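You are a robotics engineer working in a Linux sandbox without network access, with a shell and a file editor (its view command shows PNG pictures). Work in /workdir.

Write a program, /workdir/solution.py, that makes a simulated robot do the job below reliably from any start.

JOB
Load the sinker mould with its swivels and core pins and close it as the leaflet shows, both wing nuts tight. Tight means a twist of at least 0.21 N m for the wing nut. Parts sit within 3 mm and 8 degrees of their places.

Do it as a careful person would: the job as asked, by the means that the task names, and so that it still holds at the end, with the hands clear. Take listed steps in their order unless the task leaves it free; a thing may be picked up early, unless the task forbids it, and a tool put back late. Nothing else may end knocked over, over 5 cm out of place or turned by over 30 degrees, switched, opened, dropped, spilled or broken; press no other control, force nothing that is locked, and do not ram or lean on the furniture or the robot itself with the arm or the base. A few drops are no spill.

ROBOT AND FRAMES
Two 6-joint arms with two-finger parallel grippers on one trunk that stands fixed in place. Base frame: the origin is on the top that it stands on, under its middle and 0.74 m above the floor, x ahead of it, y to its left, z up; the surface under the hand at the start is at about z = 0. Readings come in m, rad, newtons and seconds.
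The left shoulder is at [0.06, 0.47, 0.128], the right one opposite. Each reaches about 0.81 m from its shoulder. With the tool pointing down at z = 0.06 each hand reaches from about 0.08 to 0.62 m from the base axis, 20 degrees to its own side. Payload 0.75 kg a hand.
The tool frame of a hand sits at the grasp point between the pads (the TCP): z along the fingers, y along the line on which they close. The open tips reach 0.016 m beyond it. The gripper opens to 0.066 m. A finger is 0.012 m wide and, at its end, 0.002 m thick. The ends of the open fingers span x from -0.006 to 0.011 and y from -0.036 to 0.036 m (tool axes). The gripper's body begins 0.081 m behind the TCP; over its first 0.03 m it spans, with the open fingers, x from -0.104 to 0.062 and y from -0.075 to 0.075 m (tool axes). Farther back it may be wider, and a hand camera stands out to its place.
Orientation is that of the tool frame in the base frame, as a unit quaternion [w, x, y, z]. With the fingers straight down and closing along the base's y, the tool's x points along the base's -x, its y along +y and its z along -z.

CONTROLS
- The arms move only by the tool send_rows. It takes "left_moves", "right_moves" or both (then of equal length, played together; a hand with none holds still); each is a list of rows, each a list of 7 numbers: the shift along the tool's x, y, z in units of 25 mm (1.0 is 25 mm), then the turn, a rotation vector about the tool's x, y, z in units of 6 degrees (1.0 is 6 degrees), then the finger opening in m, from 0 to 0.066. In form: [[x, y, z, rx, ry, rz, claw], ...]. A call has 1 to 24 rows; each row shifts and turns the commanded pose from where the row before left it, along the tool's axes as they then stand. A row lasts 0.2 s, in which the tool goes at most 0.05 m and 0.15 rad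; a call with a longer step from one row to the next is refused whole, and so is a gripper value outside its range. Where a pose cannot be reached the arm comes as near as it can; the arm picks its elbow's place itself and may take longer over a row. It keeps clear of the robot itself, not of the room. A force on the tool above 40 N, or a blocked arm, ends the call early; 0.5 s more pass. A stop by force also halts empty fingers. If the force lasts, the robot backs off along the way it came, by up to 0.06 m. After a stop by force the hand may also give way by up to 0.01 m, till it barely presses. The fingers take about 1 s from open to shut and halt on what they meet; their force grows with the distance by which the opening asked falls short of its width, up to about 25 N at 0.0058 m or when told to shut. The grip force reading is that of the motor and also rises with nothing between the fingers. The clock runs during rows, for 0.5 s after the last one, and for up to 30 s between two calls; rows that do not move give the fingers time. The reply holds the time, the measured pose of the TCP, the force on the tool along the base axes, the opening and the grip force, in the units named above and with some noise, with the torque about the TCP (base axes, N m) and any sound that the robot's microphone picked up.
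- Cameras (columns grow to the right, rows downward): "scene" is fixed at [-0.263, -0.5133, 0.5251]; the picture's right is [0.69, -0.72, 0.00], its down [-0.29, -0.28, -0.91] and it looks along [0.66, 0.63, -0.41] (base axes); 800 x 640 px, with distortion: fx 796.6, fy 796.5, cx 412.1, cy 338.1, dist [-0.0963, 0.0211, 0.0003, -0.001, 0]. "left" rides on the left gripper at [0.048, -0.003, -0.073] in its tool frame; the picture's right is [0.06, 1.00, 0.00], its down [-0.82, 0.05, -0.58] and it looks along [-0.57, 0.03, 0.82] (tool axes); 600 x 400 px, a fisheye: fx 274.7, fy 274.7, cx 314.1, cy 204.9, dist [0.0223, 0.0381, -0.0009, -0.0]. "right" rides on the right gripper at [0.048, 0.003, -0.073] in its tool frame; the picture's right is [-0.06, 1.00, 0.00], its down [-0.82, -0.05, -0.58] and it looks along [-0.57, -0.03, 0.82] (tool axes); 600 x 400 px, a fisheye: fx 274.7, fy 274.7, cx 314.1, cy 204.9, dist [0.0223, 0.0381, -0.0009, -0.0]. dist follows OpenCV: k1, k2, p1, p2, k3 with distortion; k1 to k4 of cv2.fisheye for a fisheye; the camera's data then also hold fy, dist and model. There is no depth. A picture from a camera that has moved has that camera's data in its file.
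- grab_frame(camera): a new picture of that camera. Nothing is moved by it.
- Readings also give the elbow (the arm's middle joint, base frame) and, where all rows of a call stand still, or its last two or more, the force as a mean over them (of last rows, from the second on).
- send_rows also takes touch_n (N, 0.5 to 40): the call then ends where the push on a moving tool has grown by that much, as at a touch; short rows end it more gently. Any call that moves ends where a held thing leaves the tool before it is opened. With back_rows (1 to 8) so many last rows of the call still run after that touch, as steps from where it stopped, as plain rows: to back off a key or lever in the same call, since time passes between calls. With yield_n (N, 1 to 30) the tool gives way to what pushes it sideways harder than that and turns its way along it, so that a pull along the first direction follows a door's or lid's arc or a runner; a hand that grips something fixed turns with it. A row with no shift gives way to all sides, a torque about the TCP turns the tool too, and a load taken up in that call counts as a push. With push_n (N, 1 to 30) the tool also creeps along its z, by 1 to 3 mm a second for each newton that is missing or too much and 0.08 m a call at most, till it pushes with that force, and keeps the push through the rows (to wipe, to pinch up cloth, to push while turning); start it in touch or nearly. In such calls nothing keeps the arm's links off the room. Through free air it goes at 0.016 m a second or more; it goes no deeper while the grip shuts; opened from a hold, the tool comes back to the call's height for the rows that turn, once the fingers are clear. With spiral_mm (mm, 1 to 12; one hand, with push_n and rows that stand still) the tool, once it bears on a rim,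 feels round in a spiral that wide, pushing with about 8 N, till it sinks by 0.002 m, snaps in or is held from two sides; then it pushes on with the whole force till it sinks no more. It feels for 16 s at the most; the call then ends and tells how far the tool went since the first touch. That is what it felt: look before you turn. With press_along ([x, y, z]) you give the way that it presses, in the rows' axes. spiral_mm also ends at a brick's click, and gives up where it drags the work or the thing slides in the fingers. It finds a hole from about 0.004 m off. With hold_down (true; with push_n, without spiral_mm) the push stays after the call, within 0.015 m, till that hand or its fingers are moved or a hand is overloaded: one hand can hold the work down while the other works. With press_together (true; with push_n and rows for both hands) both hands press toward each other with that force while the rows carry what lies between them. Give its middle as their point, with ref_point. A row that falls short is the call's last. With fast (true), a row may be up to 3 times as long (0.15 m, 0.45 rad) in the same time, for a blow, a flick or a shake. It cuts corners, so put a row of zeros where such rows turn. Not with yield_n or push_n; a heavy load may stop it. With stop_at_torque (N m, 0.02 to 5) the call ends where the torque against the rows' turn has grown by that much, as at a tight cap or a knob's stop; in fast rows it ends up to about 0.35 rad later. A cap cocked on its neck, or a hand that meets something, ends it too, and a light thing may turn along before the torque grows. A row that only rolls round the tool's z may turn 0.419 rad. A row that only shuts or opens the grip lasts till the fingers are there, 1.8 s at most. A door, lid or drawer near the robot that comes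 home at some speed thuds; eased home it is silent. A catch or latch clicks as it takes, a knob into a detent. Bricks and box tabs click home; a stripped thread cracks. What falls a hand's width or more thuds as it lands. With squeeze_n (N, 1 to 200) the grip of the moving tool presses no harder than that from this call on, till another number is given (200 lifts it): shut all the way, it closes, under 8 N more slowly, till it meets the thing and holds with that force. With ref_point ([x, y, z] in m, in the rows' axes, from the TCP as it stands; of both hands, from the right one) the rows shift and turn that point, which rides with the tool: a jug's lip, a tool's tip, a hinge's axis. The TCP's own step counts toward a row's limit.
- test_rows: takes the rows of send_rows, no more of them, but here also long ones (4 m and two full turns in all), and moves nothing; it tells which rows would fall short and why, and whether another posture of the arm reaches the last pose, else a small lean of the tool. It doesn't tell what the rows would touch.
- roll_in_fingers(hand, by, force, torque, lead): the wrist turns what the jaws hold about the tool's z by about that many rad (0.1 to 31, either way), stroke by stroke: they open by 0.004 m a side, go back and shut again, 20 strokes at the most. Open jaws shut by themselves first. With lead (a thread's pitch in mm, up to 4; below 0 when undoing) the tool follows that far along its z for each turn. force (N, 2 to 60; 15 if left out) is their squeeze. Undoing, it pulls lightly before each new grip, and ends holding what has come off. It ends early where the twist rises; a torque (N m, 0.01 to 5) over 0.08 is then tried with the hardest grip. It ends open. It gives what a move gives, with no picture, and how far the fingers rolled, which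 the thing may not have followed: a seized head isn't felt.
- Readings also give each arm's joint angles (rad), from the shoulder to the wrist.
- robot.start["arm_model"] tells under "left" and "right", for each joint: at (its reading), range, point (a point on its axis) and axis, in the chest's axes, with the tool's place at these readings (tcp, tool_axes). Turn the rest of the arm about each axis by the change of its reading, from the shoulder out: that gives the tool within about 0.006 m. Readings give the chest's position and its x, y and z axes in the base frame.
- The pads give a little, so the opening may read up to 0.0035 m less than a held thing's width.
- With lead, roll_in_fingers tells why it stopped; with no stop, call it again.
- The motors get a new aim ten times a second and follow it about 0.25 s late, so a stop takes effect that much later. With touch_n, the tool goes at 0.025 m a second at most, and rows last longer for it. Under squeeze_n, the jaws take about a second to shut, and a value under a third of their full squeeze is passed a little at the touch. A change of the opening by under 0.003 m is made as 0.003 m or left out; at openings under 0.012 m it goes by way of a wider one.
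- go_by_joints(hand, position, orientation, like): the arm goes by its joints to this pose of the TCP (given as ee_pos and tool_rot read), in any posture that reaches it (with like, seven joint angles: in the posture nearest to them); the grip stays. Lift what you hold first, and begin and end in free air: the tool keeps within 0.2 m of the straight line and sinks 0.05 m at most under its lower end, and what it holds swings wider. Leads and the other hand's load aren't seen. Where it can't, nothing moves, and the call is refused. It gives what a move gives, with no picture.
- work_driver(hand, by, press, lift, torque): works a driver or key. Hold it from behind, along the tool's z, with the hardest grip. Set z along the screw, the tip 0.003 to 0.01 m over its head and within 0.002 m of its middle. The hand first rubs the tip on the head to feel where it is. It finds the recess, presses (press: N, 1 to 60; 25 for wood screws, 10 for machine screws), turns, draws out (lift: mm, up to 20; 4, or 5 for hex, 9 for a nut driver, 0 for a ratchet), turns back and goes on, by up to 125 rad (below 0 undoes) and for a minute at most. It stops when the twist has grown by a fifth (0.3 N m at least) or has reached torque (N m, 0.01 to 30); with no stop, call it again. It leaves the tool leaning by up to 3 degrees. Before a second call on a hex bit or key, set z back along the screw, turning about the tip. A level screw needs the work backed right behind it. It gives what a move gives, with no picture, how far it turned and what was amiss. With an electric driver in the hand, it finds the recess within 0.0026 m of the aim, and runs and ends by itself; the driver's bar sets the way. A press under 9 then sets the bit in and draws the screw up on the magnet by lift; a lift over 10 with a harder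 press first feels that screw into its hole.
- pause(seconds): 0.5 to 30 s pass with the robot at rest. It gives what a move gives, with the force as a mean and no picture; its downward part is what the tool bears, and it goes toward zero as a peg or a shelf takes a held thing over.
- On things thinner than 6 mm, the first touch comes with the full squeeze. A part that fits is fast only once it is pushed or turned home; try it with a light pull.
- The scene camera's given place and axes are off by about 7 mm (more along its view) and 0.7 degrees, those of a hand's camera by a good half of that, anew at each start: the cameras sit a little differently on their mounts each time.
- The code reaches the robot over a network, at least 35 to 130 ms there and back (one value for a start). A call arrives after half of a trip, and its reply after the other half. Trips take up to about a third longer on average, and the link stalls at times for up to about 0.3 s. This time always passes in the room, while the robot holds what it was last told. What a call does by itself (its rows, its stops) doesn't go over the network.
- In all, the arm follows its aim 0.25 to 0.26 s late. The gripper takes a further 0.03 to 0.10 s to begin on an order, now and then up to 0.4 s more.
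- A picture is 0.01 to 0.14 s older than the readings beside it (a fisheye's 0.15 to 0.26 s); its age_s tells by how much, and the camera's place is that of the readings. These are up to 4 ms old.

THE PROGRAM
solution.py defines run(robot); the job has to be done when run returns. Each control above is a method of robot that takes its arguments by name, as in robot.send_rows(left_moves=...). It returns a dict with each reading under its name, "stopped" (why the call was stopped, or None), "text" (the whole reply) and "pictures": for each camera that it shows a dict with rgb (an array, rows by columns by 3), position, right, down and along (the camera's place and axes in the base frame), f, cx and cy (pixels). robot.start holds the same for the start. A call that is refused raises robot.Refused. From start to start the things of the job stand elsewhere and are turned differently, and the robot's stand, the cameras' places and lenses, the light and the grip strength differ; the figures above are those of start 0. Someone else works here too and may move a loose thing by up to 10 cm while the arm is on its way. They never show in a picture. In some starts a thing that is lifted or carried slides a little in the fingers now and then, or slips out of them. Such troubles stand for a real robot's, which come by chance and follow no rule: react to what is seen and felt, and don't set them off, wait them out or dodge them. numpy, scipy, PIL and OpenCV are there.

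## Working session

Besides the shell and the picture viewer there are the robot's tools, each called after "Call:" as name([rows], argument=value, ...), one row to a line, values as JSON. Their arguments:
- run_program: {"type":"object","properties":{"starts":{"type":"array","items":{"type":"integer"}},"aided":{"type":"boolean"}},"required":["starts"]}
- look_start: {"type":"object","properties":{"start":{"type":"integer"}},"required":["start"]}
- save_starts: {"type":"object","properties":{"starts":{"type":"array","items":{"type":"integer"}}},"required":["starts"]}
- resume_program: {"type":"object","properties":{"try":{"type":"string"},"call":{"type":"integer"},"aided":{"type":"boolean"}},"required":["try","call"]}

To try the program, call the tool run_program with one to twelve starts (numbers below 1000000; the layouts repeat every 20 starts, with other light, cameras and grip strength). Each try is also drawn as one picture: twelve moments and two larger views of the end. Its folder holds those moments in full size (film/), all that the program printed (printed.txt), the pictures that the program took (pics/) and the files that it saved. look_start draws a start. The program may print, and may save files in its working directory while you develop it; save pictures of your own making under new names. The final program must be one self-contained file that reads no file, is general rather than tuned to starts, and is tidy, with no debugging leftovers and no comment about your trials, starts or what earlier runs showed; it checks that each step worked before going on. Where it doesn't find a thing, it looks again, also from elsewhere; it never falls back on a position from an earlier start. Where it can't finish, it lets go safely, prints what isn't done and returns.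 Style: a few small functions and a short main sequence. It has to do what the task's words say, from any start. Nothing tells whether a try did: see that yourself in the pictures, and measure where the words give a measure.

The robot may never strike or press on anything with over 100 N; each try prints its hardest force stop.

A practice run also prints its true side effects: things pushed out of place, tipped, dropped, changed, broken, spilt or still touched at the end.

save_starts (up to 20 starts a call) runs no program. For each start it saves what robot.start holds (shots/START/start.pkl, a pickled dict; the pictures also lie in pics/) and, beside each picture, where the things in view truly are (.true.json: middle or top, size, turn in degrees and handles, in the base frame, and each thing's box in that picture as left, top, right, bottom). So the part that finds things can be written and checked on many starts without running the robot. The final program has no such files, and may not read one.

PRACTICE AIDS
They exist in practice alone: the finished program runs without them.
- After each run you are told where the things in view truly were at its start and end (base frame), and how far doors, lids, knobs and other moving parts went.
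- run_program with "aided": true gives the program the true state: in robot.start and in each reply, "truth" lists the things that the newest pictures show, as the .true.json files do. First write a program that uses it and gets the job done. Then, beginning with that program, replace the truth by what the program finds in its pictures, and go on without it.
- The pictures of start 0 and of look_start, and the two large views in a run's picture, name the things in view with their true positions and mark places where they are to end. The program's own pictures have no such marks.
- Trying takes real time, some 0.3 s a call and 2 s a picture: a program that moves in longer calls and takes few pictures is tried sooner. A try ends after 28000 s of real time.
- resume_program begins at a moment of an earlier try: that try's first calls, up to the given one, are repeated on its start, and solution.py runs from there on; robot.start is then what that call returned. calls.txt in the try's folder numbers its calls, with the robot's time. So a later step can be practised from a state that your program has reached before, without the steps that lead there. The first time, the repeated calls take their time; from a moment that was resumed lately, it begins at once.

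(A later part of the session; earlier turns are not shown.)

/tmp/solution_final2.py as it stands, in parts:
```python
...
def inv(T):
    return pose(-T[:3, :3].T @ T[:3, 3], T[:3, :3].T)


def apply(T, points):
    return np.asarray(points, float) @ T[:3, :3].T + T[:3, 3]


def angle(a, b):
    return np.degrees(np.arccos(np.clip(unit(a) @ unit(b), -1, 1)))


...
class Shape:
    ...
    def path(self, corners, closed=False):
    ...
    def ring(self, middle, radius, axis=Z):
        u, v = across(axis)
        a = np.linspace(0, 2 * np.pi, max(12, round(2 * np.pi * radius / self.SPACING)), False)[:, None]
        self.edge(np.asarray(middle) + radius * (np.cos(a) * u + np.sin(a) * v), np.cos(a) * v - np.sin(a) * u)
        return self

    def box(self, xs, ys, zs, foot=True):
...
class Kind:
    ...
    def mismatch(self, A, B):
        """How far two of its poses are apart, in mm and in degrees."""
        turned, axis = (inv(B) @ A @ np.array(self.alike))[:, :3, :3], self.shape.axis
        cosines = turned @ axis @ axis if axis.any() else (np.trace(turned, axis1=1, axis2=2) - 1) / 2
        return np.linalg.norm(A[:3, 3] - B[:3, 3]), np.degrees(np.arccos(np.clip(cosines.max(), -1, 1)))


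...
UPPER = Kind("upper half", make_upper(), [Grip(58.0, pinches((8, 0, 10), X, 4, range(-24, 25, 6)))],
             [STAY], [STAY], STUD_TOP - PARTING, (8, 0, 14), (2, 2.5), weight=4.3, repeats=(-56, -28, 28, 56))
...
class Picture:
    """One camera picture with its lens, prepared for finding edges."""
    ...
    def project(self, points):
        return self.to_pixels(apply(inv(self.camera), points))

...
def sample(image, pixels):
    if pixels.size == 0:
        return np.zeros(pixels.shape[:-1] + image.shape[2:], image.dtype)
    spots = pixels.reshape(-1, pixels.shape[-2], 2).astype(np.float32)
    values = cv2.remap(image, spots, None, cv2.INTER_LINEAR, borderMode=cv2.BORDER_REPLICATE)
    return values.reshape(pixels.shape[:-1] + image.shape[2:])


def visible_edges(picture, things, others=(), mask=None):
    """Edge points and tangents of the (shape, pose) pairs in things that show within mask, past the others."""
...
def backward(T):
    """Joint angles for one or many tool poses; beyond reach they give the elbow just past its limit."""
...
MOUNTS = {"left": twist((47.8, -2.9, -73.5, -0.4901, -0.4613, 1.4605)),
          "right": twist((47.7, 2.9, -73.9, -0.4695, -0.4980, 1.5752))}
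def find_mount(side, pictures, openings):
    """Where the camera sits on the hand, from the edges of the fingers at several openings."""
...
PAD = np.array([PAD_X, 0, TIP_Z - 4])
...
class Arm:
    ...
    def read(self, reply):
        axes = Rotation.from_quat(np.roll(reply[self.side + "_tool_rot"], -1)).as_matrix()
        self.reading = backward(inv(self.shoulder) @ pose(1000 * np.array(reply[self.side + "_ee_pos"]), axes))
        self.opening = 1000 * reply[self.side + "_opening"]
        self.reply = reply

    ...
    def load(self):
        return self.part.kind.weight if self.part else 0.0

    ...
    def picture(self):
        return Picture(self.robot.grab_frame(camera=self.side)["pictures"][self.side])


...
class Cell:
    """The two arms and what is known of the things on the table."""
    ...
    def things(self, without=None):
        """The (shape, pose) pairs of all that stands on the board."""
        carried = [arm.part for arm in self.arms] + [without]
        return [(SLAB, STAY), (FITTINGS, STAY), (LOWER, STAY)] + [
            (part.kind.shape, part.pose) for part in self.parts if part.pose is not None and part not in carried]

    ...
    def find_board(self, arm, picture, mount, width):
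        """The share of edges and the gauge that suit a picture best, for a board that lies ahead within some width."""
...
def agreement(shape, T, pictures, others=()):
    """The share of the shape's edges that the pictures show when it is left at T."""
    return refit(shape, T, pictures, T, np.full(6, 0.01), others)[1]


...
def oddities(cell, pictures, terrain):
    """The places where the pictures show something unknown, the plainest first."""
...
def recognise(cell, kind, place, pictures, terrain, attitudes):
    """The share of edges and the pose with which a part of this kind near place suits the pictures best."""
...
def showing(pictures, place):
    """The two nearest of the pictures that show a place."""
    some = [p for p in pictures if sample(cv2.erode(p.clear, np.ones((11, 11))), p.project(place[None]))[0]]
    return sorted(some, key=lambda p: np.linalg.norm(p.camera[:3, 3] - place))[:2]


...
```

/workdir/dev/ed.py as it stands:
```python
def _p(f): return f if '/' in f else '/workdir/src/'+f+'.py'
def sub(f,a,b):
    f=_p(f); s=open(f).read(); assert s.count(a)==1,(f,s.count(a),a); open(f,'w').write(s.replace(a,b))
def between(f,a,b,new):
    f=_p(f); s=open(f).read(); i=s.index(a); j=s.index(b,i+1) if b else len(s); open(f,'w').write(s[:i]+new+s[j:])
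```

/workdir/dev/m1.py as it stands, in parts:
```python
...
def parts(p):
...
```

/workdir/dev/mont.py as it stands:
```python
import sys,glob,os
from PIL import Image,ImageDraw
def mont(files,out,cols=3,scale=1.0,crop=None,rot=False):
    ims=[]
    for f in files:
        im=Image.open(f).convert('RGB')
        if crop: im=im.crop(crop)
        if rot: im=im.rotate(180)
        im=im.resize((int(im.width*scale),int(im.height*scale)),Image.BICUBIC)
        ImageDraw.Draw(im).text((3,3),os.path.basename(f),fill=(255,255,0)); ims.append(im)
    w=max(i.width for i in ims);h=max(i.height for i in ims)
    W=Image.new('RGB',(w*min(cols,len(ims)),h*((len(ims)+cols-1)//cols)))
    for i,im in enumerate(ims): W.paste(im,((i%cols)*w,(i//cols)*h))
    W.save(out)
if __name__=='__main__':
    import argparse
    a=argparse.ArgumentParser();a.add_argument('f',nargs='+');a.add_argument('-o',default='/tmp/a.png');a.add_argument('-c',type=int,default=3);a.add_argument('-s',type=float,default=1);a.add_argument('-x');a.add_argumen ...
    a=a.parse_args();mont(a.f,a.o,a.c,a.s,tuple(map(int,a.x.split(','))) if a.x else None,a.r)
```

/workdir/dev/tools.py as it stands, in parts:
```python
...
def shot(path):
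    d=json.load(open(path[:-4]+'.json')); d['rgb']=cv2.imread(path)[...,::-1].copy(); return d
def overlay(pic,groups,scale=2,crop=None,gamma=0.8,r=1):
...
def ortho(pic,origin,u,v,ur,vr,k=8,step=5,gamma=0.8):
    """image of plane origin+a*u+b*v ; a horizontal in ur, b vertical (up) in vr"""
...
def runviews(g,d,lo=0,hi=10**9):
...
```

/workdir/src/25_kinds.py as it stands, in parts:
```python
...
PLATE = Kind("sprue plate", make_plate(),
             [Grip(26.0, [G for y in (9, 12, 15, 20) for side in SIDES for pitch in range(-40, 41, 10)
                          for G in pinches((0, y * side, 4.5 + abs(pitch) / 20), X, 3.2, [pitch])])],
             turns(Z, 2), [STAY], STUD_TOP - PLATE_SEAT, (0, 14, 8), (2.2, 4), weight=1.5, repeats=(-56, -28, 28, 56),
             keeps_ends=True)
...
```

View /tmp/a.png

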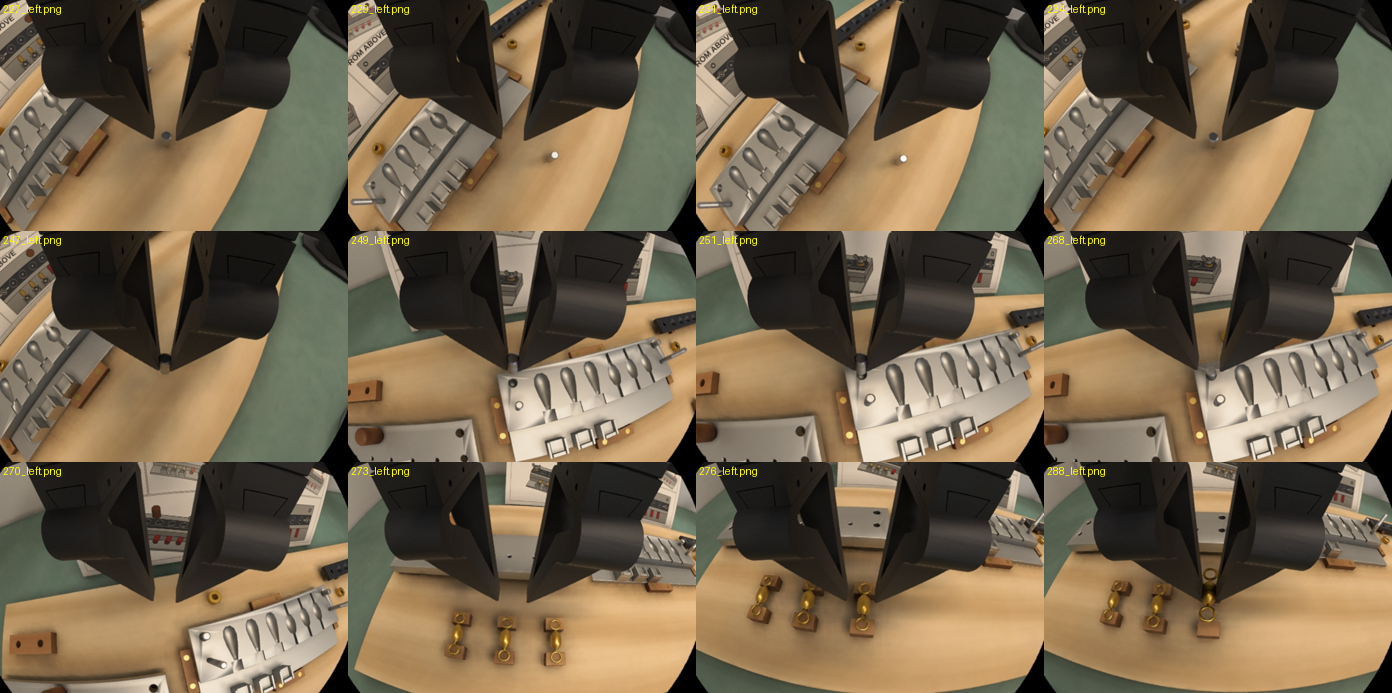

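View /tmp/b.png

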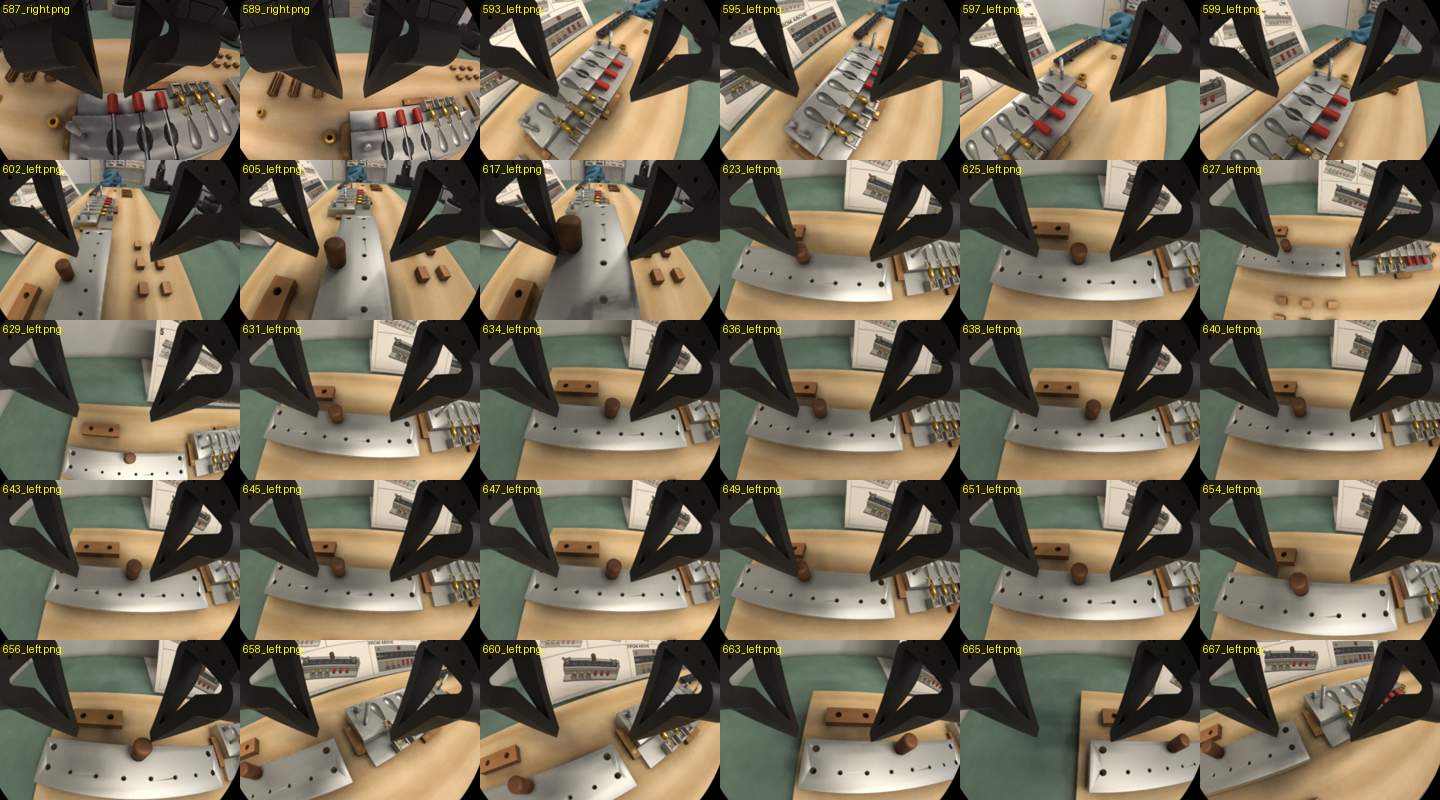

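```bash
cd /workdir; sel(){ ls runs/$1/pics/*.png | awk -F'pics/' -v lo=$2 -v hi=$3 '{split($2,a,"_"); if (a[1]+0>=lo && a[1]+0<=hi) print a[1]+0, $0}' | sort -n | cut -d' ' -f2; }; python3 dev/mont.py runs/050_start268/pics/{605,617,623,625}_left.png $(sel 050_start268 668 800 | head -12) -r -c 4 -s 0.58 -o /tmp/b.png; awk '$1>=634 && $1<=700 && $4=="grab_frame" {printf "%s:%d ", $1, $2}' runs/050_start268/calls.txt; grep -n "def make_upper" -A14 src/20_shapes.py; grep -n "def make_fittings" -A22 src/20_shapes.py; cat dev/drop.py
```

```text
634:1209 637:1247 639:1251 641:1253 643:1256 645:1259 647:1261 649:1265 651:1267 654:1276 656:1279 658:1282 660:1285 662:1318 664:1320 666:1330 669:1334 681:1347 683:1352 685:1354 61:def make_upper():
62-    """Origin: on its underside, midway between the stud holes."""
63-    s = Shape().box((-20.7, 36.8), (-112, 112), (0.3, 14)).lathe((26, 0, 0), Z, [(14, 8.8), (40.7, 8.8)], rims=(-1,))
64-    for side in SIDES:
65-        s.ring((0, END_Y * side, 14), 3.45).ring((DOWEL_X - STUD_X, END_Y * side, 14), 4.2)
66-        for y in CAVITIES:
67-            s.ring((0, y * side, 14), 2.1)
68-    return s
69-
70-
71-def make_plate():
72-    """Origin: in the middle of its underside."""
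73-    s = Shape().box((-13, 13), (-112, 112), (0.3, 8))
74-    for side in SIDES:
75-        s.ring((0, END_Y * side, 8), 3.4)
14:def make_fittings():
15-    """The stops and rests that are fixed on the board."""
16-    s = Shape()
17-    for xs in ((-25.3, -13.9), (79.7, 91.5)):
18-        s.box(xs, (-24.8, 24.8), (18, 26))
19-        for side in SIDES:
20-            s.ring((np.mean(xs), 16 * side, 26), 2.9)
21-    for side in SIDES:
22-        s.box((8.2, 58), (112.9 * side, 124.3 * side), (18, 26))
23-        s.ring((17, 118.6 * side, 26), 2.9).ring((49, 118.6 * side, 26), 2.9)
24-        s.box((81, 109), (-259.6 + 70 * side, -250.4 + 70 * side), (18, 26))
25-        s.ring((85, 310 + 20 * side, 30), 5.3)
26-        for y in RESTS:
27-            s.box((-85 + 10.7 * side, -85 + 22.5 * side), (y - 8.8, y + 8.8), (18, 28.8))
28-            s.box((-84, -36), (2.3 * side - y, 4.5 * side - y), (28, 32.2), foot=False)
29-    for y in RESTS:
30-        s.box((-84, -36), (-y - 8.3, -y + 8.3), (18, 28))
31-    return s.box((72, 98), (272.5, 347.5), (18, 30))
32-
33-
34-def make_leaflet():
35-    """The leaflet that stands like a tent behind the board, with some room at its ends."""
36-    s = Shape().hull([(x, y, z) for x, z in ((171, 0), (321, 266), (364, 0)) for y in (-220, 220)])
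# dev only: lets go of chosen parts once, to exercise the recovery
_RNG=[None]; _DROPS={}
def _let_fall(arm,tag):
    LOG('TROUBLE-MADE',tag,arm.part.kind.name,(arm.tool@arm.held)[:3,3])
    arm.grip(arm.span+5); arm.grip(0); raise Trouble('dropped')
_lift0=Arm.lift
def _lift(arm,height):
    d=_DROPS.get(arm.part)
    if d and d[0]=='lift':
        del _DROPS[arm.part]; _lift0(arm,d[1]); _let_fall(arm,d)
    _lift0(arm,height)
Arm.lift=_lift
_put0=put
def put(cell,arm,goal,entry):
    d=_DROPS.pop(arm.part,None)
    if d:
        end=shift(z=entry+28)@goal@inv(arm.held)
        T=arm.tool@twist(untwist(inv(arm.tool)@end)*d[1]); T[2,3]=max(T[2,3],end[2,3],arm.tool[2,3])
        cell.travel(arm,T); _let_fall(arm,d)
    _put0(cell,arm,goal,entry)
def _choose(robot,cell,which,modes):
    rng=np.random.default_rng(int(robot.start['pictures']['left']['rgb'].sum()))
    for i in which:
        m=modes[rng.integers(len(modes))]
        _DROPS[cell.parts[i]]=('lift',int(rng.uniform(12,40))) if m=='lift' else ('way',round(min(rng.uniform(0.2,1.2),1),2))
@guarded
def run(robot):
    _LIMIT[0]=LIMIT; _TROUBLES[0]=20
    cell=Cell(robot); _choose(robot,cell,WHICH,MODES)
    for a in cell.arms: cell.get_bearings(a)
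    search(cell,cell.parts[10:])
    for i in WHICH:
        n=_N[0]; _LIMIT[0]=min(n+330,LIMIT)
        try: fit(cell,cell.parts[i])
        except (Failure,SystemError) as e:
            LOG('TROUBLE-GAVEUP',e); print('gave up',i,e); _LIMIT[0]=_N[0]+60
            if _N[0]>=LIMIT: break
            stand_clear(cell)
def tighten(cell,part): LOG('NUTDONE')
```

View /tmp/b.png

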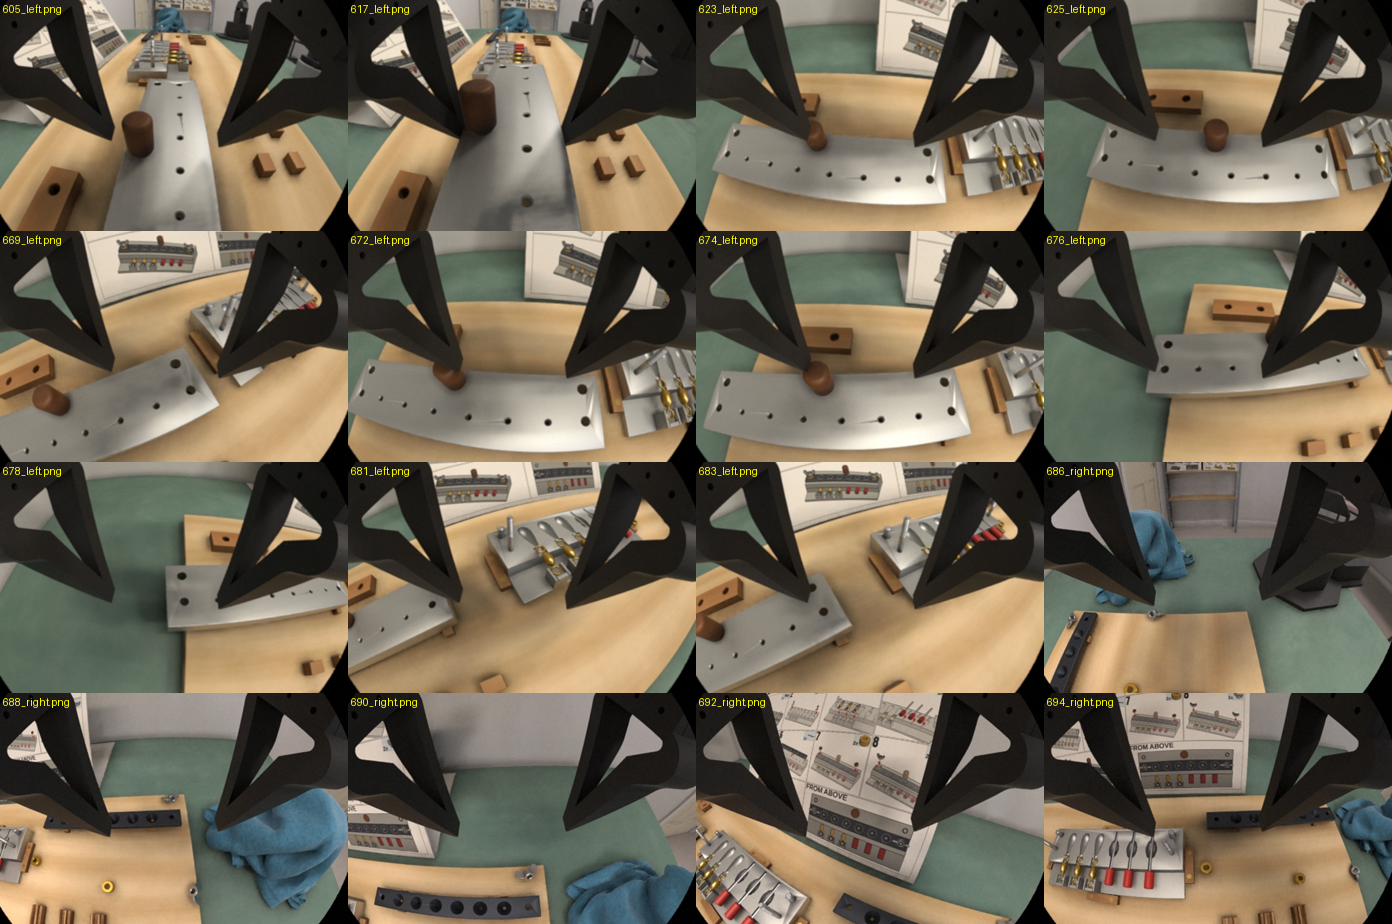

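```bash
cd /workdir; cat > /tmp/rests.py <<'EOF'
import sys; sys.path.insert(0,'/workdir/dev')
from tools import *
exec(open('/tmp/solution_final2.py').read())
c=[]
for d in sorted(glob.glob('/workdir/runs/04[23]_*')):
    for v in runviews(globals(),d):
        U=v['poses'][8]
        if U is None or U[1,3]>100 or v['part']==8: continue
        eye=v['camera'][:3,3]
        c.append((np.linalg.norm(eye-(10,255,26)),d,v))
c.sort(key=lambda x:x[0])
ims=[]
for dist,d,v in c:
    p=picture(globals(),v)
    P=np.array([(x,y,26) for x in (-25,10,45) for y in (185,325)],float)
    ok=sample(p.clear,p.project(P))
    if ok[0::2].all() or ok.all():
        print(d,v['n'],dist,v['camera'][:3,3].round(),ok)
        ims.append(ortho(p,(0,0,26),Y*-1,X,(-345,-165),(-35,55),k=4,step=10))
        if len(ims)==6: break
cv2.imwrite('/tmp/a.png',np.vstack([np.hstack(ims[i:i+2]) for i in range(0,len(ims)//2*2,2)]))
EOF
python3 /tmp/rests.py
```

```text
/workdir/runs/043_start196 664 211.80800648203746 [ -4. 103. 173.] [1 0 1 0 1 0]
/workdir/runs/042_start177 651 215.42066386105117 [-15. 102. 175.] [1 0 1 0 1 0]
/workdir/runs/042_start193 819 218.00326040227404 [-19. 141. 209.] [1 1 1 1 1 1]
/workdir/runs/043_start196 646 218.64898082002466 [ -3.  97. 177.] [1 0 1 0 1 0]
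/workdir/runs/042_start177 625 220.73580198578824 [-13.  99. 180.] [1 0 1 0 1 0]
/workdir/runs/043_start196 644 225.02236182296247 [ -7.  95. 183.] [1 0 1 0 1 1]
```

View /tmp/a.png

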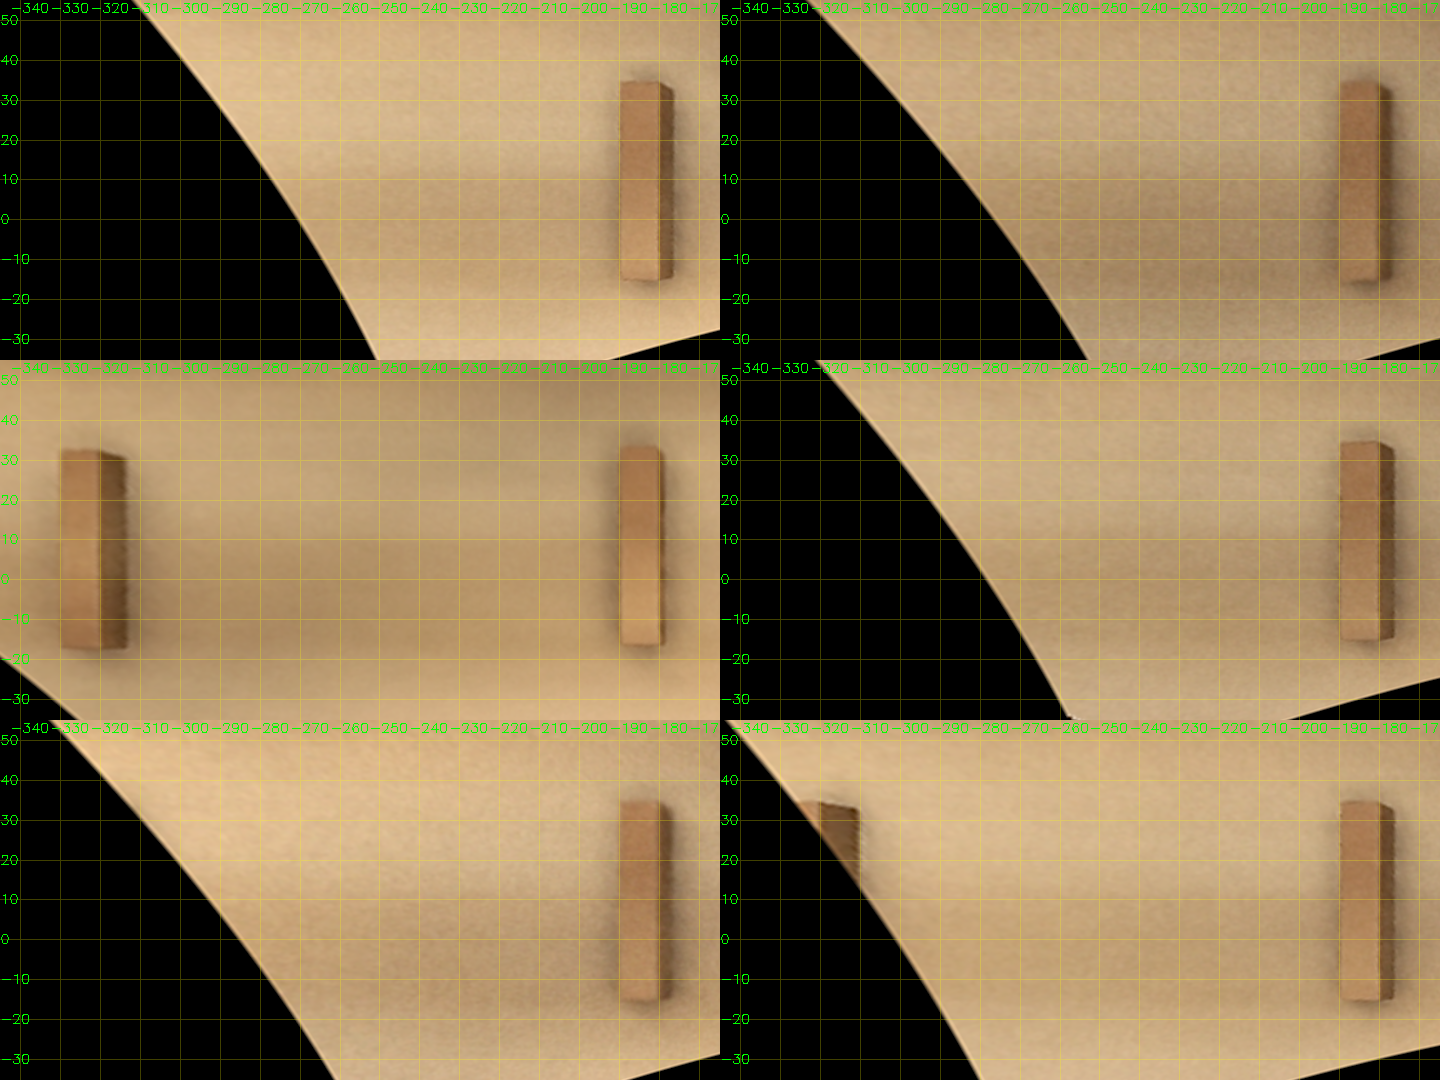

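```bash
cd /workdir; python3 - <<'EOF'
import sys; sys.path.insert(0,'dev')
from ed import *
sub('20_shapes','''        s.ring((85, 310 + 20 * side, 30), 5.3)
''','''        s.box((-14.7, 34.7), (250.4 + 70 * side, 259.6 + 70 * side), (18, 26))
        s.ring((85, 310 + 20 * side, 30), 5.3)
''')
EOF
cat src/*.py > /tmp/cand3.py
cat > /tmp/upper.py <<'EOF'
import sys; sys.path.insert(0,'/workdir/dev')
from tools import *
exec(open(sys.argv[1]).read())
class R: pass
robot=R(); robot.start=pickle.load(open('/workdir/shots/1/start.pkl','rb'))
for s in (232,252,226,246,272,266):
    V=runviews(globals(),'/workdir/runs/048_start%d'%s,20,60)
    cell=Cell(robot)
    for p,T in zip(cell.parts,V[-1]['poses']): p.pose=T
    for k in (8,9):
        part=cell.parts[k]; true=part.pose; part.pose=None
        pics=[picture(globals(),v) for v in V if abs(v['camera'][1,3]-true[1,3])<150][:4]
        ground=cell.ground(); c=apply(true,part.kind.landmark)
        places=[c+(3,-25,0),c+(-3,8,0)]+[p for p in oddities(cell,pics,ground) if np.all(abs(p-c)[:2]<(45,125))][:3]
        out=[]
        for place in places:
            sh=showing(pics,place)
            if not sh: continue
            share,T=recognise(cell,part.kind,place,sh,ground,part.kind.lying)
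            out.append('%.2f/%.0f'%(share,part.kind.mismatch(T,true)[0]))
        print(s,part.kind.name,' '.join(out),flush=True); part.pose=true
EOF
(python3 /tmp/upper.py /tmp/solution_final2.py > /tmp/u2.txt &  python3 /tmp/upper.py /tmp/cand3.py > /tmp/u3.txt; wait); paste -d'|' /tmp/u2.txt /tmp/u3.txt
```

```text
232 upper half 0.96/0 0.97/0 0.07/78 0.14/110 0.14/54|232 upper half 0.96/0 0.97/0 0.07/107 0.15/113 0.14/54
232 sprue plate 0.97/0 0.97/0 0.85/0 0.89/0 0.97/0|232 sprue plate 0.97/0 0.97/0 0.85/0 0.89/0 0.97/0
252 upper half 0.97/0 0.97/0 0.16/112 0.09/64 0.16/55|252 upper half 0.97/0 0.97/0 0.17/112 0.12/81 0.15/55
252 sprue plate 0.97/1 0.97/1 0.97/1 0.91/0 0.97/1|252 sprue plate 0.97/1 0.97/1 0.97/1 0.91/0 0.97/1
226 upper half 0.97/0 0.97/0 0.09/116 0.13/116 0.20/36|226 upper half 0.97/0 0.97/0 0.12/53 0.13/116 0.19/37
226 sprue plate 0.98/1 0.98/1 0.90/0 0.98/1 0.98/1|226 sprue plate 0.98/1 0.98/1 0.90/0 0.98/1 0.98/1
246 upper half 0.95/0 0.95/0 0.16/48 0.10/113 0.15/109|246 upper half 0.95/0 0.95/0 0.14/55 0.06/113 0.15/109
246 sprue plate 0.99/1 0.99/1 0.99/1 0.90/0 0.99/1|246 sprue plate 0.99/1 0.99/1 0.99/1 0.90/0 0.99/1
272 upper half 0.98/0 0.97/0 0.13/116 0.09/106 0.21/57|272 upper half 0.98/0 0.97/0 0.13/116 0.09/112 0.17/54
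272 sprue plate 0.97/1 0.97/1 0.97/1 0.97/1 0.97/1|272 sprue plate 0.97/1 0.97/1 0.97/1 0.97/1 0.97/1
266 upper half 0.97/0 0.98/0 0.13/110 0.07/101 0.08/106|266 upper half 0.97/0 0.98/0 0.13/110 0.08/101 0.07/102
266 sprue plate 0.96/0 0.96/0 0.86/0 0.89/0 0.96/0|266 sprue plate 0.96/0 0.96/0 0.86/0 0.89/0 0.96/0
```

```bash
cd /workdir; cat src/45_gauge.py; sed -n 1,56p src/50_arm.py; cat runs/050_start268/pics/623_left.json
```

```text
# --------------------------------------------------------------- calibration

MOUNTS = {"left": twist((47.8, -2.9, -73.5, -0.4901, -0.4613, 1.4605)),
          "right": twist((47.7, 2.9, -73.9, -0.4695, -0.4980, 1.5752))}


def find_mount(side, pictures, openings):
    """Where the camera sits on the hand, from the edges of the fingers at several openings."""
    views = []
    for picture, opening in zip(pictures, openings):
        picture.camera, fingers = MOUNTS[side], fingers_at(np.eye(4), opening)
        views.append((picture, np.vstack([apply(T, s.points) for s, T in fingers]),
                      np.vstack([s.tangents for s, _ in fingers])))
    motions = np.array([shift(x, y, z) for x in np.arange(-12, 12.1, 1.5) for y in np.arange(-9, 9.1, 1.5)
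                        for z in range(-14, 15, 2)])
    scores = sum(edge_score(*view, motions, 2.5, view[0].frame) for view in views)
    T, _ = fit_edges(views, motions[scores.argmax()], (4, 3, 4, 0.25, 0.25, 0.25), prior=np.eye(4))
    return inv(T) @ MOUNTS[side]


class Gauge:
    """A Kalman filter for where an arm stands in the board's frame and what its joint readings lack."""

    SPREAD = np.r_[12, 12, 5, 0.006, 0.006, 0.02, 0.005, 0.02, 0.02, 0.04, 0.04, 0.04]
    SHOVE = np.r_[10, 10, 0, 0, 0, 0.025, np.zeros(6)]      # by how much the board may have been pushed
    DRIFT = np.r_[0.5, 0.5, 0.5, np.full(3, 5e-4), np.full(6, 1.5e-3)]

    def __init__(self, stand, mount):
        self.stand, self.mount, self.offsets = stand, mount, np.zeros(6)
        self.covariance = np.diag(self.SPREAD ** 2)
        self.last = None

    def camera(self, reading, change=np.zeros(12)):
        return self.stand @ twist(change[:6]) @ forward(reading + self.offsets + change[6:]) @ self.mount

    def slopes(self, reading, change=np.zeros(12)):
        """The camera's twist, in its own frame, for a change in each entry of the state."""
        back = inv(self.camera(reading, change))
        return np.array([untwist(back @ self.camera(reading, change + d)) for d in 1e-5 * np.eye(12)]).T / 1e-5

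    def loosen(self, amount):
        self.covariance = self.covariance + amount * np.diag(self.DRIFT ** 2)

    def guesses(self, picture, reading, things):
        """Changes of the state that are worth refining: the best of a grid over its doubt."""
        picture.camera = self.camera(reading)
        points, tangents = visible_edges(picture, things)
        if len(points) < 20:
            return []
        chosen = np.random.default_rng(0).permutation(len(points))[:300]
        points, tangents = points[chosen], tangents[chosen]
        root, slopes = np.linalg.cholesky(self.covariance), self.slopes(reading)
        local = apply(inv(picture.camera), points)
        flows = [(picture.to_pixels(apply(twist(0.01 * v), local)) - picture.to_pixels(local)).ravel() / 0.01
                 for v in (slopes @ root).T]
        directions, spreads, _ = np.linalg.svd(np.array(flows) / np.sqrt(len(points)), full_matrices=False)
        counts = np.minimum(np.floor(2.6 * spreads[:4] / 5), (50, 12, 4, 2)).astype(int)
        grid = np.stack(np.meshgrid(*[np.arange(-n, n + 1) * 5.0 for n in counts]), -1).reshape(-1, 4)
        grid = grid[np.linalg.norm(grid / spreads[:4], axis=1) < 3.3]
        changes = (grid / spreads[:4]) @ (root @ directions[:, :4]).T
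        motions = picture.camera @ twists(-changes @ slopes.T) @ inv(picture.camera)
        scores, best = edge_score(picture, points, tangents, motions, 2.5, picture.clear), []
        while len(best) < 3 and scores.max() > 0:
            best.append(scores.argmax())
            scores[np.linalg.norm(grid - grid[best[-1]], axis=1) < 9] = 0
        return list(changes[best])

    def refine(self, picture, reading, things, change, rounds):
        stiffness = np.linalg.inv(self.covariance)
        for reaches in rounds:
            picture.camera = self.camera(reading, change)
            points, tangents = visible_edges(picture, things)
            slopes = self.slopes(reading, change)
            for reach in reaches:
                picture.camera = self.camera(reading, change)
                H, g, share = edge_equations(picture, points, tangents, picture.camera, reach)
                H = stiffness + slopes.T @ H @ slopes
                change = change + np.linalg.solve(H, -slopes.T @ g - stiffness @ change)
        return share, change, H

    def match(self, picture, reading, things):
        """The share of edges that the best fit explains, its change of state and its information."""
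        fits = [self.refine(picture, reading, things, change, ((8, 6, 5, 4), (4, 3, 3, 2, 2, 1.5, 1.5)))
                for change in self.guesses(picture, reading, things)]
        return max(fits, key=lambda fit: fit[0], default=(0, np.zeros(12), None))

    def update(self, picture, reading, things, needed=0.45):
        """Places the picture's camera by the things that it shows, and learns from that."""
        self.loosen(0.05 + (0 if self.last is None else min(np.linalg.norm(reading - self.last), 1.5)))
        self.last = reading
        share, change, H = self.match(picture, reading, things)
        if share < needed:
            shoved = copy(self)
            shoved.covariance = self.covariance + np.diag(self.SHOVE ** 2)
            fit = shoved.match(picture, reading, things)
            share, change, H = fit if fit[0] > 0.6 else (share, change, H)
        if share >= needed:
            self.stand, self.offsets = self.stand @ twist(change[:6]), self.offsets + change[6:]
            self.covariance = np.linalg.inv(H)
        picture.camera = self.camera(reading)
        return share


# ----------------------------------------------------------------------- arm

OPEN = 66.0
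PAD = np.array([PAD_X, 0, TIP_Z - 4])
SAG = np.array([0, 3.1, 2.3, 6, 6, 0]) / 1000       # rad that each joint gives to one N m
DRAG = np.array([3.5, 1.6, 7, 0, 0, 2]) / 1000      # rad that it trails its aim by; the shoulder, to one N m


class Trouble(Exception):
    """A step did not work out as planned."""


class Failure(Exception):
    """The job cannot go on."""


class Arm:
    """Drives one arm in the board's frame, making up for its joints' sag and offsets."""

    def __init__(self, robot, side):
        self.robot, self.side = robot, side
        start = robot.start
        self.shoulder = shift(*1000 * np.add(start["chest position"], start["arm_model"][side]["point"][1]))
        self.gauge = Gauge(self.shoulder, MOUNTS[side])
        self.aim, self.asked = None, OPEN
        self.part, self.held, self.span, self.views = None, None, 0.0, []
        self.read(start)

    def read(self, reply):
        axes = Rotation.from_quat(np.roll(reply[self.side + "_tool_rot"], -1)).as_matrix()
        self.reading = backward(inv(self.shoulder) @ pose(1000 * np.array(reply[self.side + "_ee_pos"]), axes))
        self.opening = 1000 * reply[self.side + "_opening"]
        self.reply = reply

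    @property
    def joints(self):
        return self.reading + self.gauge.offsets

    @property
    def tool(self):
        return self.gauge.stand @ forward(self.joints)

    @property
    def holds(self):
        return self.part is not None and self.opening > max(self.span - 5, self.span / 2)

    @property
    def load(self):
        return self.part.kind.weight if self.part else 0.0

    @property
    def push(self):
        """How hard the hand bears down, in N; the joints' friction makes up to 4 N of it."""
        return self.reply[self.side + "_ft_force"][2] + self.load
{"position": [0.3304, 0.2224, 0.1694], "right": [-0.0767, 0.997, -0.0113], "down": [0.8029, 0.0685, 0.5923], "along": [0.5912, 0.0364, -0.8056], "f": 274.7, "cx": 314.1, "cy": 204.9, "fy": 274.7, "dist": [0.0223, 0.0381, -0.0009, -0.0], "model": "fisheye", "age_s": 0.234}
```

```bash
cd /workdir; cat > /tmp/rep268.py <<'EOF'
import sys; sys.path.insert(0,'/workdir/dev')
from tools import *
exec(open(sys.argv[1]).read())
class R: pass
robot=R(); robot.start=pickle.load(open('/workdir/shots/1/start.pkl','rb'))
cell=Cell(robot); arm=cell.arms[0]; D='/workdir/runs/050_start268/pics/'
def pic(n):
    p=Picture(shot(D+'%03d_left.png'%n)); arm.reading=backward(inv(arm.shoulder)@p.told@inv(MOUNTS['left'])); return p
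first=sorted(int(f[-12:-9]) for f in glob.glob(D+'0*_left.png'))[1:4]
ps=[pic(n) for n in first]; arm.opening=66
share,arm.gauge=cell.find_board(arm,ps[-1],find_mount('left',ps,[14,36,66]),0); print(first,share)
def look(n):
    arm.picture=lambda:pic(n); p=cell.look(arm); p.n=n; return p
for n in sorted(int(f[-12:-9]) for f in glob.glob(D+'0*_left.png'))[4:10]: print(n,'%.2f'%look(n).share,end='; ')
for p in cell.parts[:8]: p.pose=p.goal
for n in (593,595,597,599,602,605): print(n,'%.2f'%look(n).share,end='; ')
U=cell.parts[8]; home=U.pose; U.pose=None; print()
P={}
for n in (623,625,627,629,631,634,636,638,640,643,645,647,649,651,654,656):
    P[n]=look(n); print(n,'%.2f'%P[n].share,apply(arm.tool,PAD).round(),end='; ')
print(); ground=cell.ground(); ims=[]
for pair in ((623,625),(627,629),(631,634),(636,638),(640,643),(645,647),(654,656)):
    ps=[P[n] for n in pair]
    share,T=recognise(cell,UPPER,np.array([10,290,40.]),ps,ground,UPPER.lying)
    print(pair,'%.2f'%share,T[:3,3].round(1),'tilt %.1f'%angle(T[:3,2],Z),'yaw %.1f'%np.degrees(np.arctan2(T[1,0],T[0,0])),'plain %.2f'%agreement(UPPER.shape,T,ps,cell.things()))
    for p in ps[:1]: ims.append(overlay(p,[visible_edges(p,cell.things(),p.fingers,p.frame)[0],visible_edges(p,[(UPPER.shape,T)],p.fingers,p.frame)[0]],1,r=0.8)[::-1,::-1])
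cv2.imwrite('/tmp/a.png',np.vstack([np.hstack(ims[i:i+2]) for i in (0,2,4)]))
EOF
python3 /tmp/rep268.py /tmp/solution_final2.py
```

```text
[4, 8, 11] 0.7672382717789843
51 0.94; 54 0.85; 56 0.80; 593 0.59; 595 0.58; 597 0.60; 599 0.59; 602 0.67; 605 0.68; 
623 0.64 [ 19. 217.  85.]; 625 0.68 [ 18. 260.  80.]; 627 0.60 [-27. 198. 144.]; 629 0.76 [ 59. 282. 155.]; 631 0.64 [ 12. 232.  94.]; 634 0.66 [  7. 276.  87.]; 636 0.70 [  7. 236.  90.]; 638 0.60 [  8. 277.  87.]; 640 0.67 [  6. 235.  89.]; 643 0.66 [  8. 277.  87.]; 645 0.67 [  6. 234.  89.]; 647 0.73 [  7. 277.  87.]; 649 0.63 [ 17. 218.  82.]; 651 0.72 [ 18. 261.  80.]; 654 0.65 [ 34. 241.  74.]; 656 0.67 [ 37. 282.  73.]; 
(623, 625) 0.77 [  3.7 255.9  25.5] tilt 1.4 yaw -0.7 plain 0.79
(627, 629) 0.90 [  3.3 255.9  25.4] tilt 0.2 yaw -1.0 plain 0.90
(631, 634) 0.73 [  3.5 256.1  25.6] tilt 0.4 yaw -0.8 plain 0.73
(636, 638) 0.36 [  6.  257.3  21.2] tilt 7.0 yaw -0.7 plain 0.35
(640, 643) 0.37 [  6.  256.8  22. ] tilt 7.2 yaw -0.7 plain 0.38
(645, 647) 0.38 [  6.1 256.6  21.9] tilt 7.7 yaw -0.7 plain 0.38
(654, 656) 0.70 [  3.5 255.1  25.6] tilt 0.1 yaw -0.6 plain 0.71
```

View /tmp/a.png

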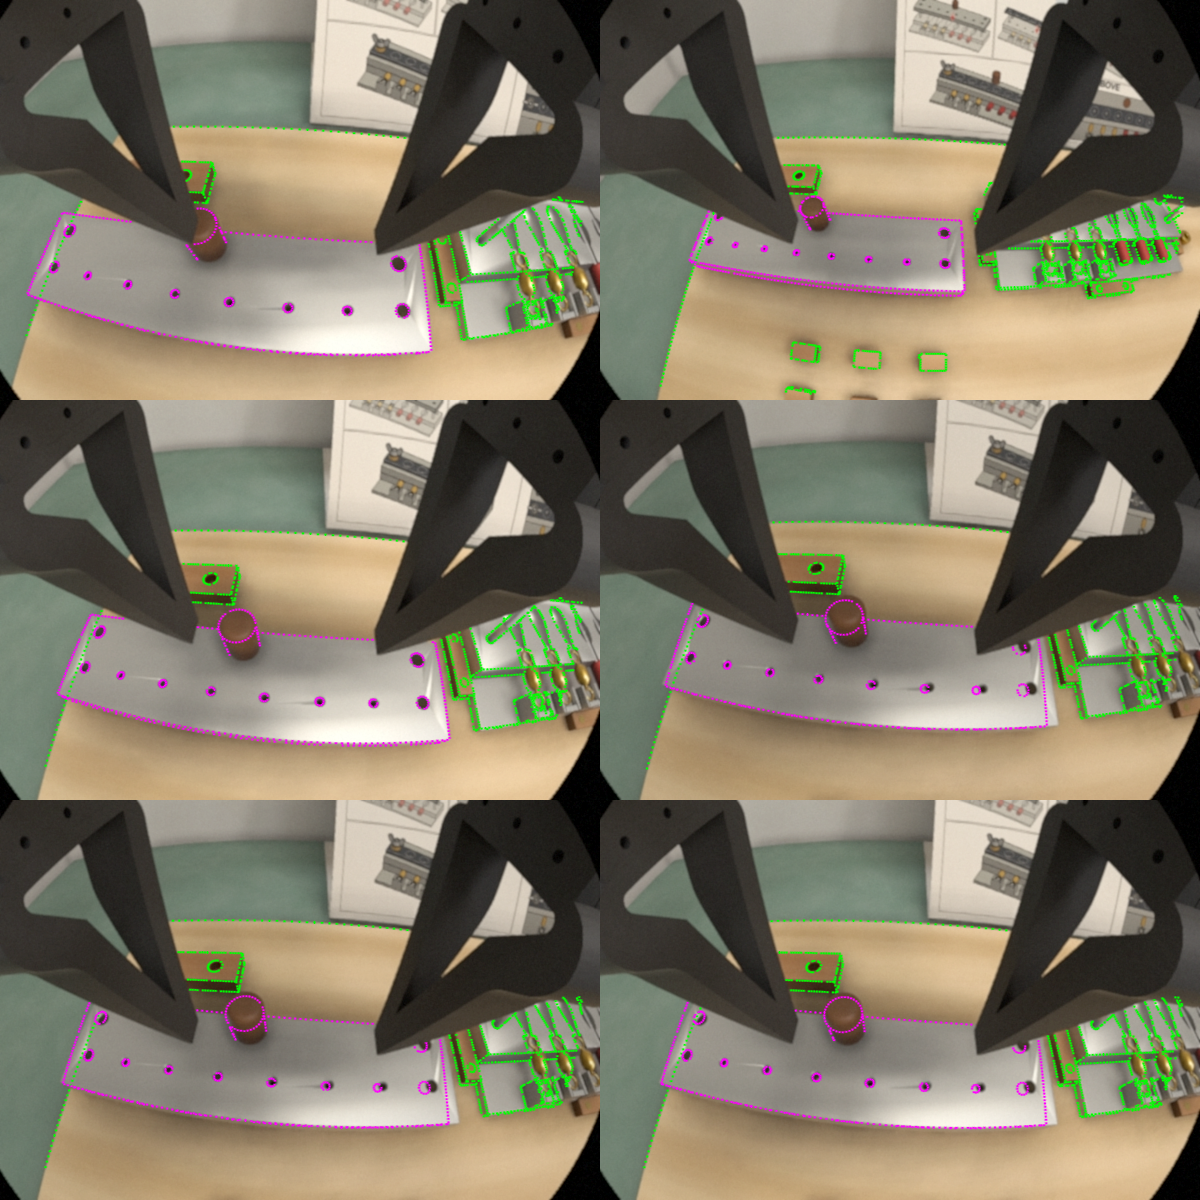

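```bash
cd /workdir; python3 - <<'EOF'
s=open('/tmp/rep268.py').read()
i=s.index("for pair in (")
s=s[:i]+'''for pair in ((623,625),(631,634),(636,638),(640,643),(645,647),(649,651),(654,656)):
    ps=[P[n] for n in pair]; out=[]
    for place in ((11.5,256,40.),(10,290,40.),(18,238,32.)):
        share,T=recognise(cell,UPPER,np.array(place),ps,ground,UPPER.lying)
        out.append('%.2f tilt %.0f'%(share,angle(T[:3,2],Z)))
    print('R',pair,' | '.join(out),flush=True)
'''
open('/tmp/rep268b.py','w').write(s)
EOF
(python3 /tmp/rep268b.py /tmp/solution_final2.py | grep ^R > /tmp/u2.txt &  python3 /tmp/rep268b.py /tmp/cand3.py | grep ^R > /tmp/u3.txt; wait); echo without rests; cat /tmp/u2.txt; echo with rests; cat /tmp/u3.txt
```

```text
without rests
R (623, 625) 0.60 tilt 2 | 0.77 tilt 1 | 0.77 tilt 1
R (631, 634) 0.42 tilt 5 | 0.73 tilt 0 | 0.72 tilt 2
R (636, 638) 0.42 tilt 6 | 0.36 tilt 7 | 0.21 tilt 5
R (640, 643) 0.38 tilt 7 | 0.37 tilt 7 | 0.41 tilt 7
R (645, 647) 0.39 tilt 8 | 0.38 tilt 8 | 0.75 tilt 0
R (649, 651) 0.53 tilt 2 | 0.74 tilt 1 | 0.57 tilt 2
R (654, 656) 0.23 tilt 1 | 0.70 tilt 0 | 0.57 tilt 0
with rests
R (623, 625) 0.60 tilt 2 | 0.60 tilt 2 | 0.60 tilt 2
R (631, 634) 0.51 tilt 2 | 0.42 tilt 1 | 0.48 tilt 1
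R (636, 638) 0.49 tilt 1 | 0.49 tilt 1 | 0.49 tilt 1
R (640, 643) 0.54 tilt 1 | 0.54 tilt 1 | 0.40 tilt 7
R (645, 647) 0.50 tilt 1 | 0.34 tilt 8 | 0.17 tilt 0
R (649, 651) 0.76 tilt 1 | 0.76 tilt 1 | 0.55 tilt 2
R (654, 656) 0.57 tilt 0 | 0.57 tilt 0 | 0.57 tilt 0
```

```bash
cd /workdir; grep -n "skin" -B1 -A6 src/10_geom.py | sed -n 1,70p; python3 - <<'EOF'
exec(open('/tmp/cand3.py').read())
for K in (UPPER,PLATE):
    s=K.shape.skin; b=s[s[:,2]<1]; print(K.name,len(s),len(b),np.unique(b[:,0].round()),np.unique(b[:,1].round())[:12])
EOF
```

```text
89-        self.axis = axis        # about which it looks the same all round, if it does
90:        self.hulls, self.skins, self.cones = [], [], []
91-        self.points, self.tangents = np.zeros((0, 3)), np.zeros((0, 3))
92-
93-    def hull(self, corners):
94-        corners = np.asarray(corners, float)
95-        hull = ConvexHull(corners)
96-        planes = np.unique(hull.equations.round(6), axis=0)
--
99-        pairs = np.unique(np.sort(hull.simplices[:, [[0, 1], [1, 2], [2, 0]]].reshape(-1, 2)), axis=0)
100:        self.skins.append(np.unique(np.vstack([np.linspace(a, b, 2 + int(np.linalg.norm(b - a) / 12))
101-                                               for a, b in corners[pairs]]), axis=0))
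102-        return self
103-
104-    @property
105:    def skin(self):
106:        return np.vstack(self.skins)
107-
108-    def edge(self, points, tangents):
109-        self.points = np.vstack([self.points, points])
110-        self.tangents = np.vstack([self.tangents, np.broadcast_to(unit(tangents), np.shape(points))])
111-
112-    def path(self, corners, closed=False):
upper half 280 67 [-21. -18. -15. -12.  -9.  -6.  -3.  -1.   2.   5.   8.  11.  14.  17.
  20.  22.  25.  28.  31.  34.  37.] [-112. -101. -100.  -90.  -88.  -78.  -77.  -67.  -65.  -56.  -53.  -45.]
sprue plate 164 64 [-13. -12. -10.  -9.  -8.  -6.  -5.  -4.  -3.  -2.  -1.   1.   2.   3.
   4.   5.   6.   8.   9.  10.  12.  13.] [-112. -100.  -88.  -77.  -65.  -53.  -41.  -29.  -18.   -6.    6.   18.]
```

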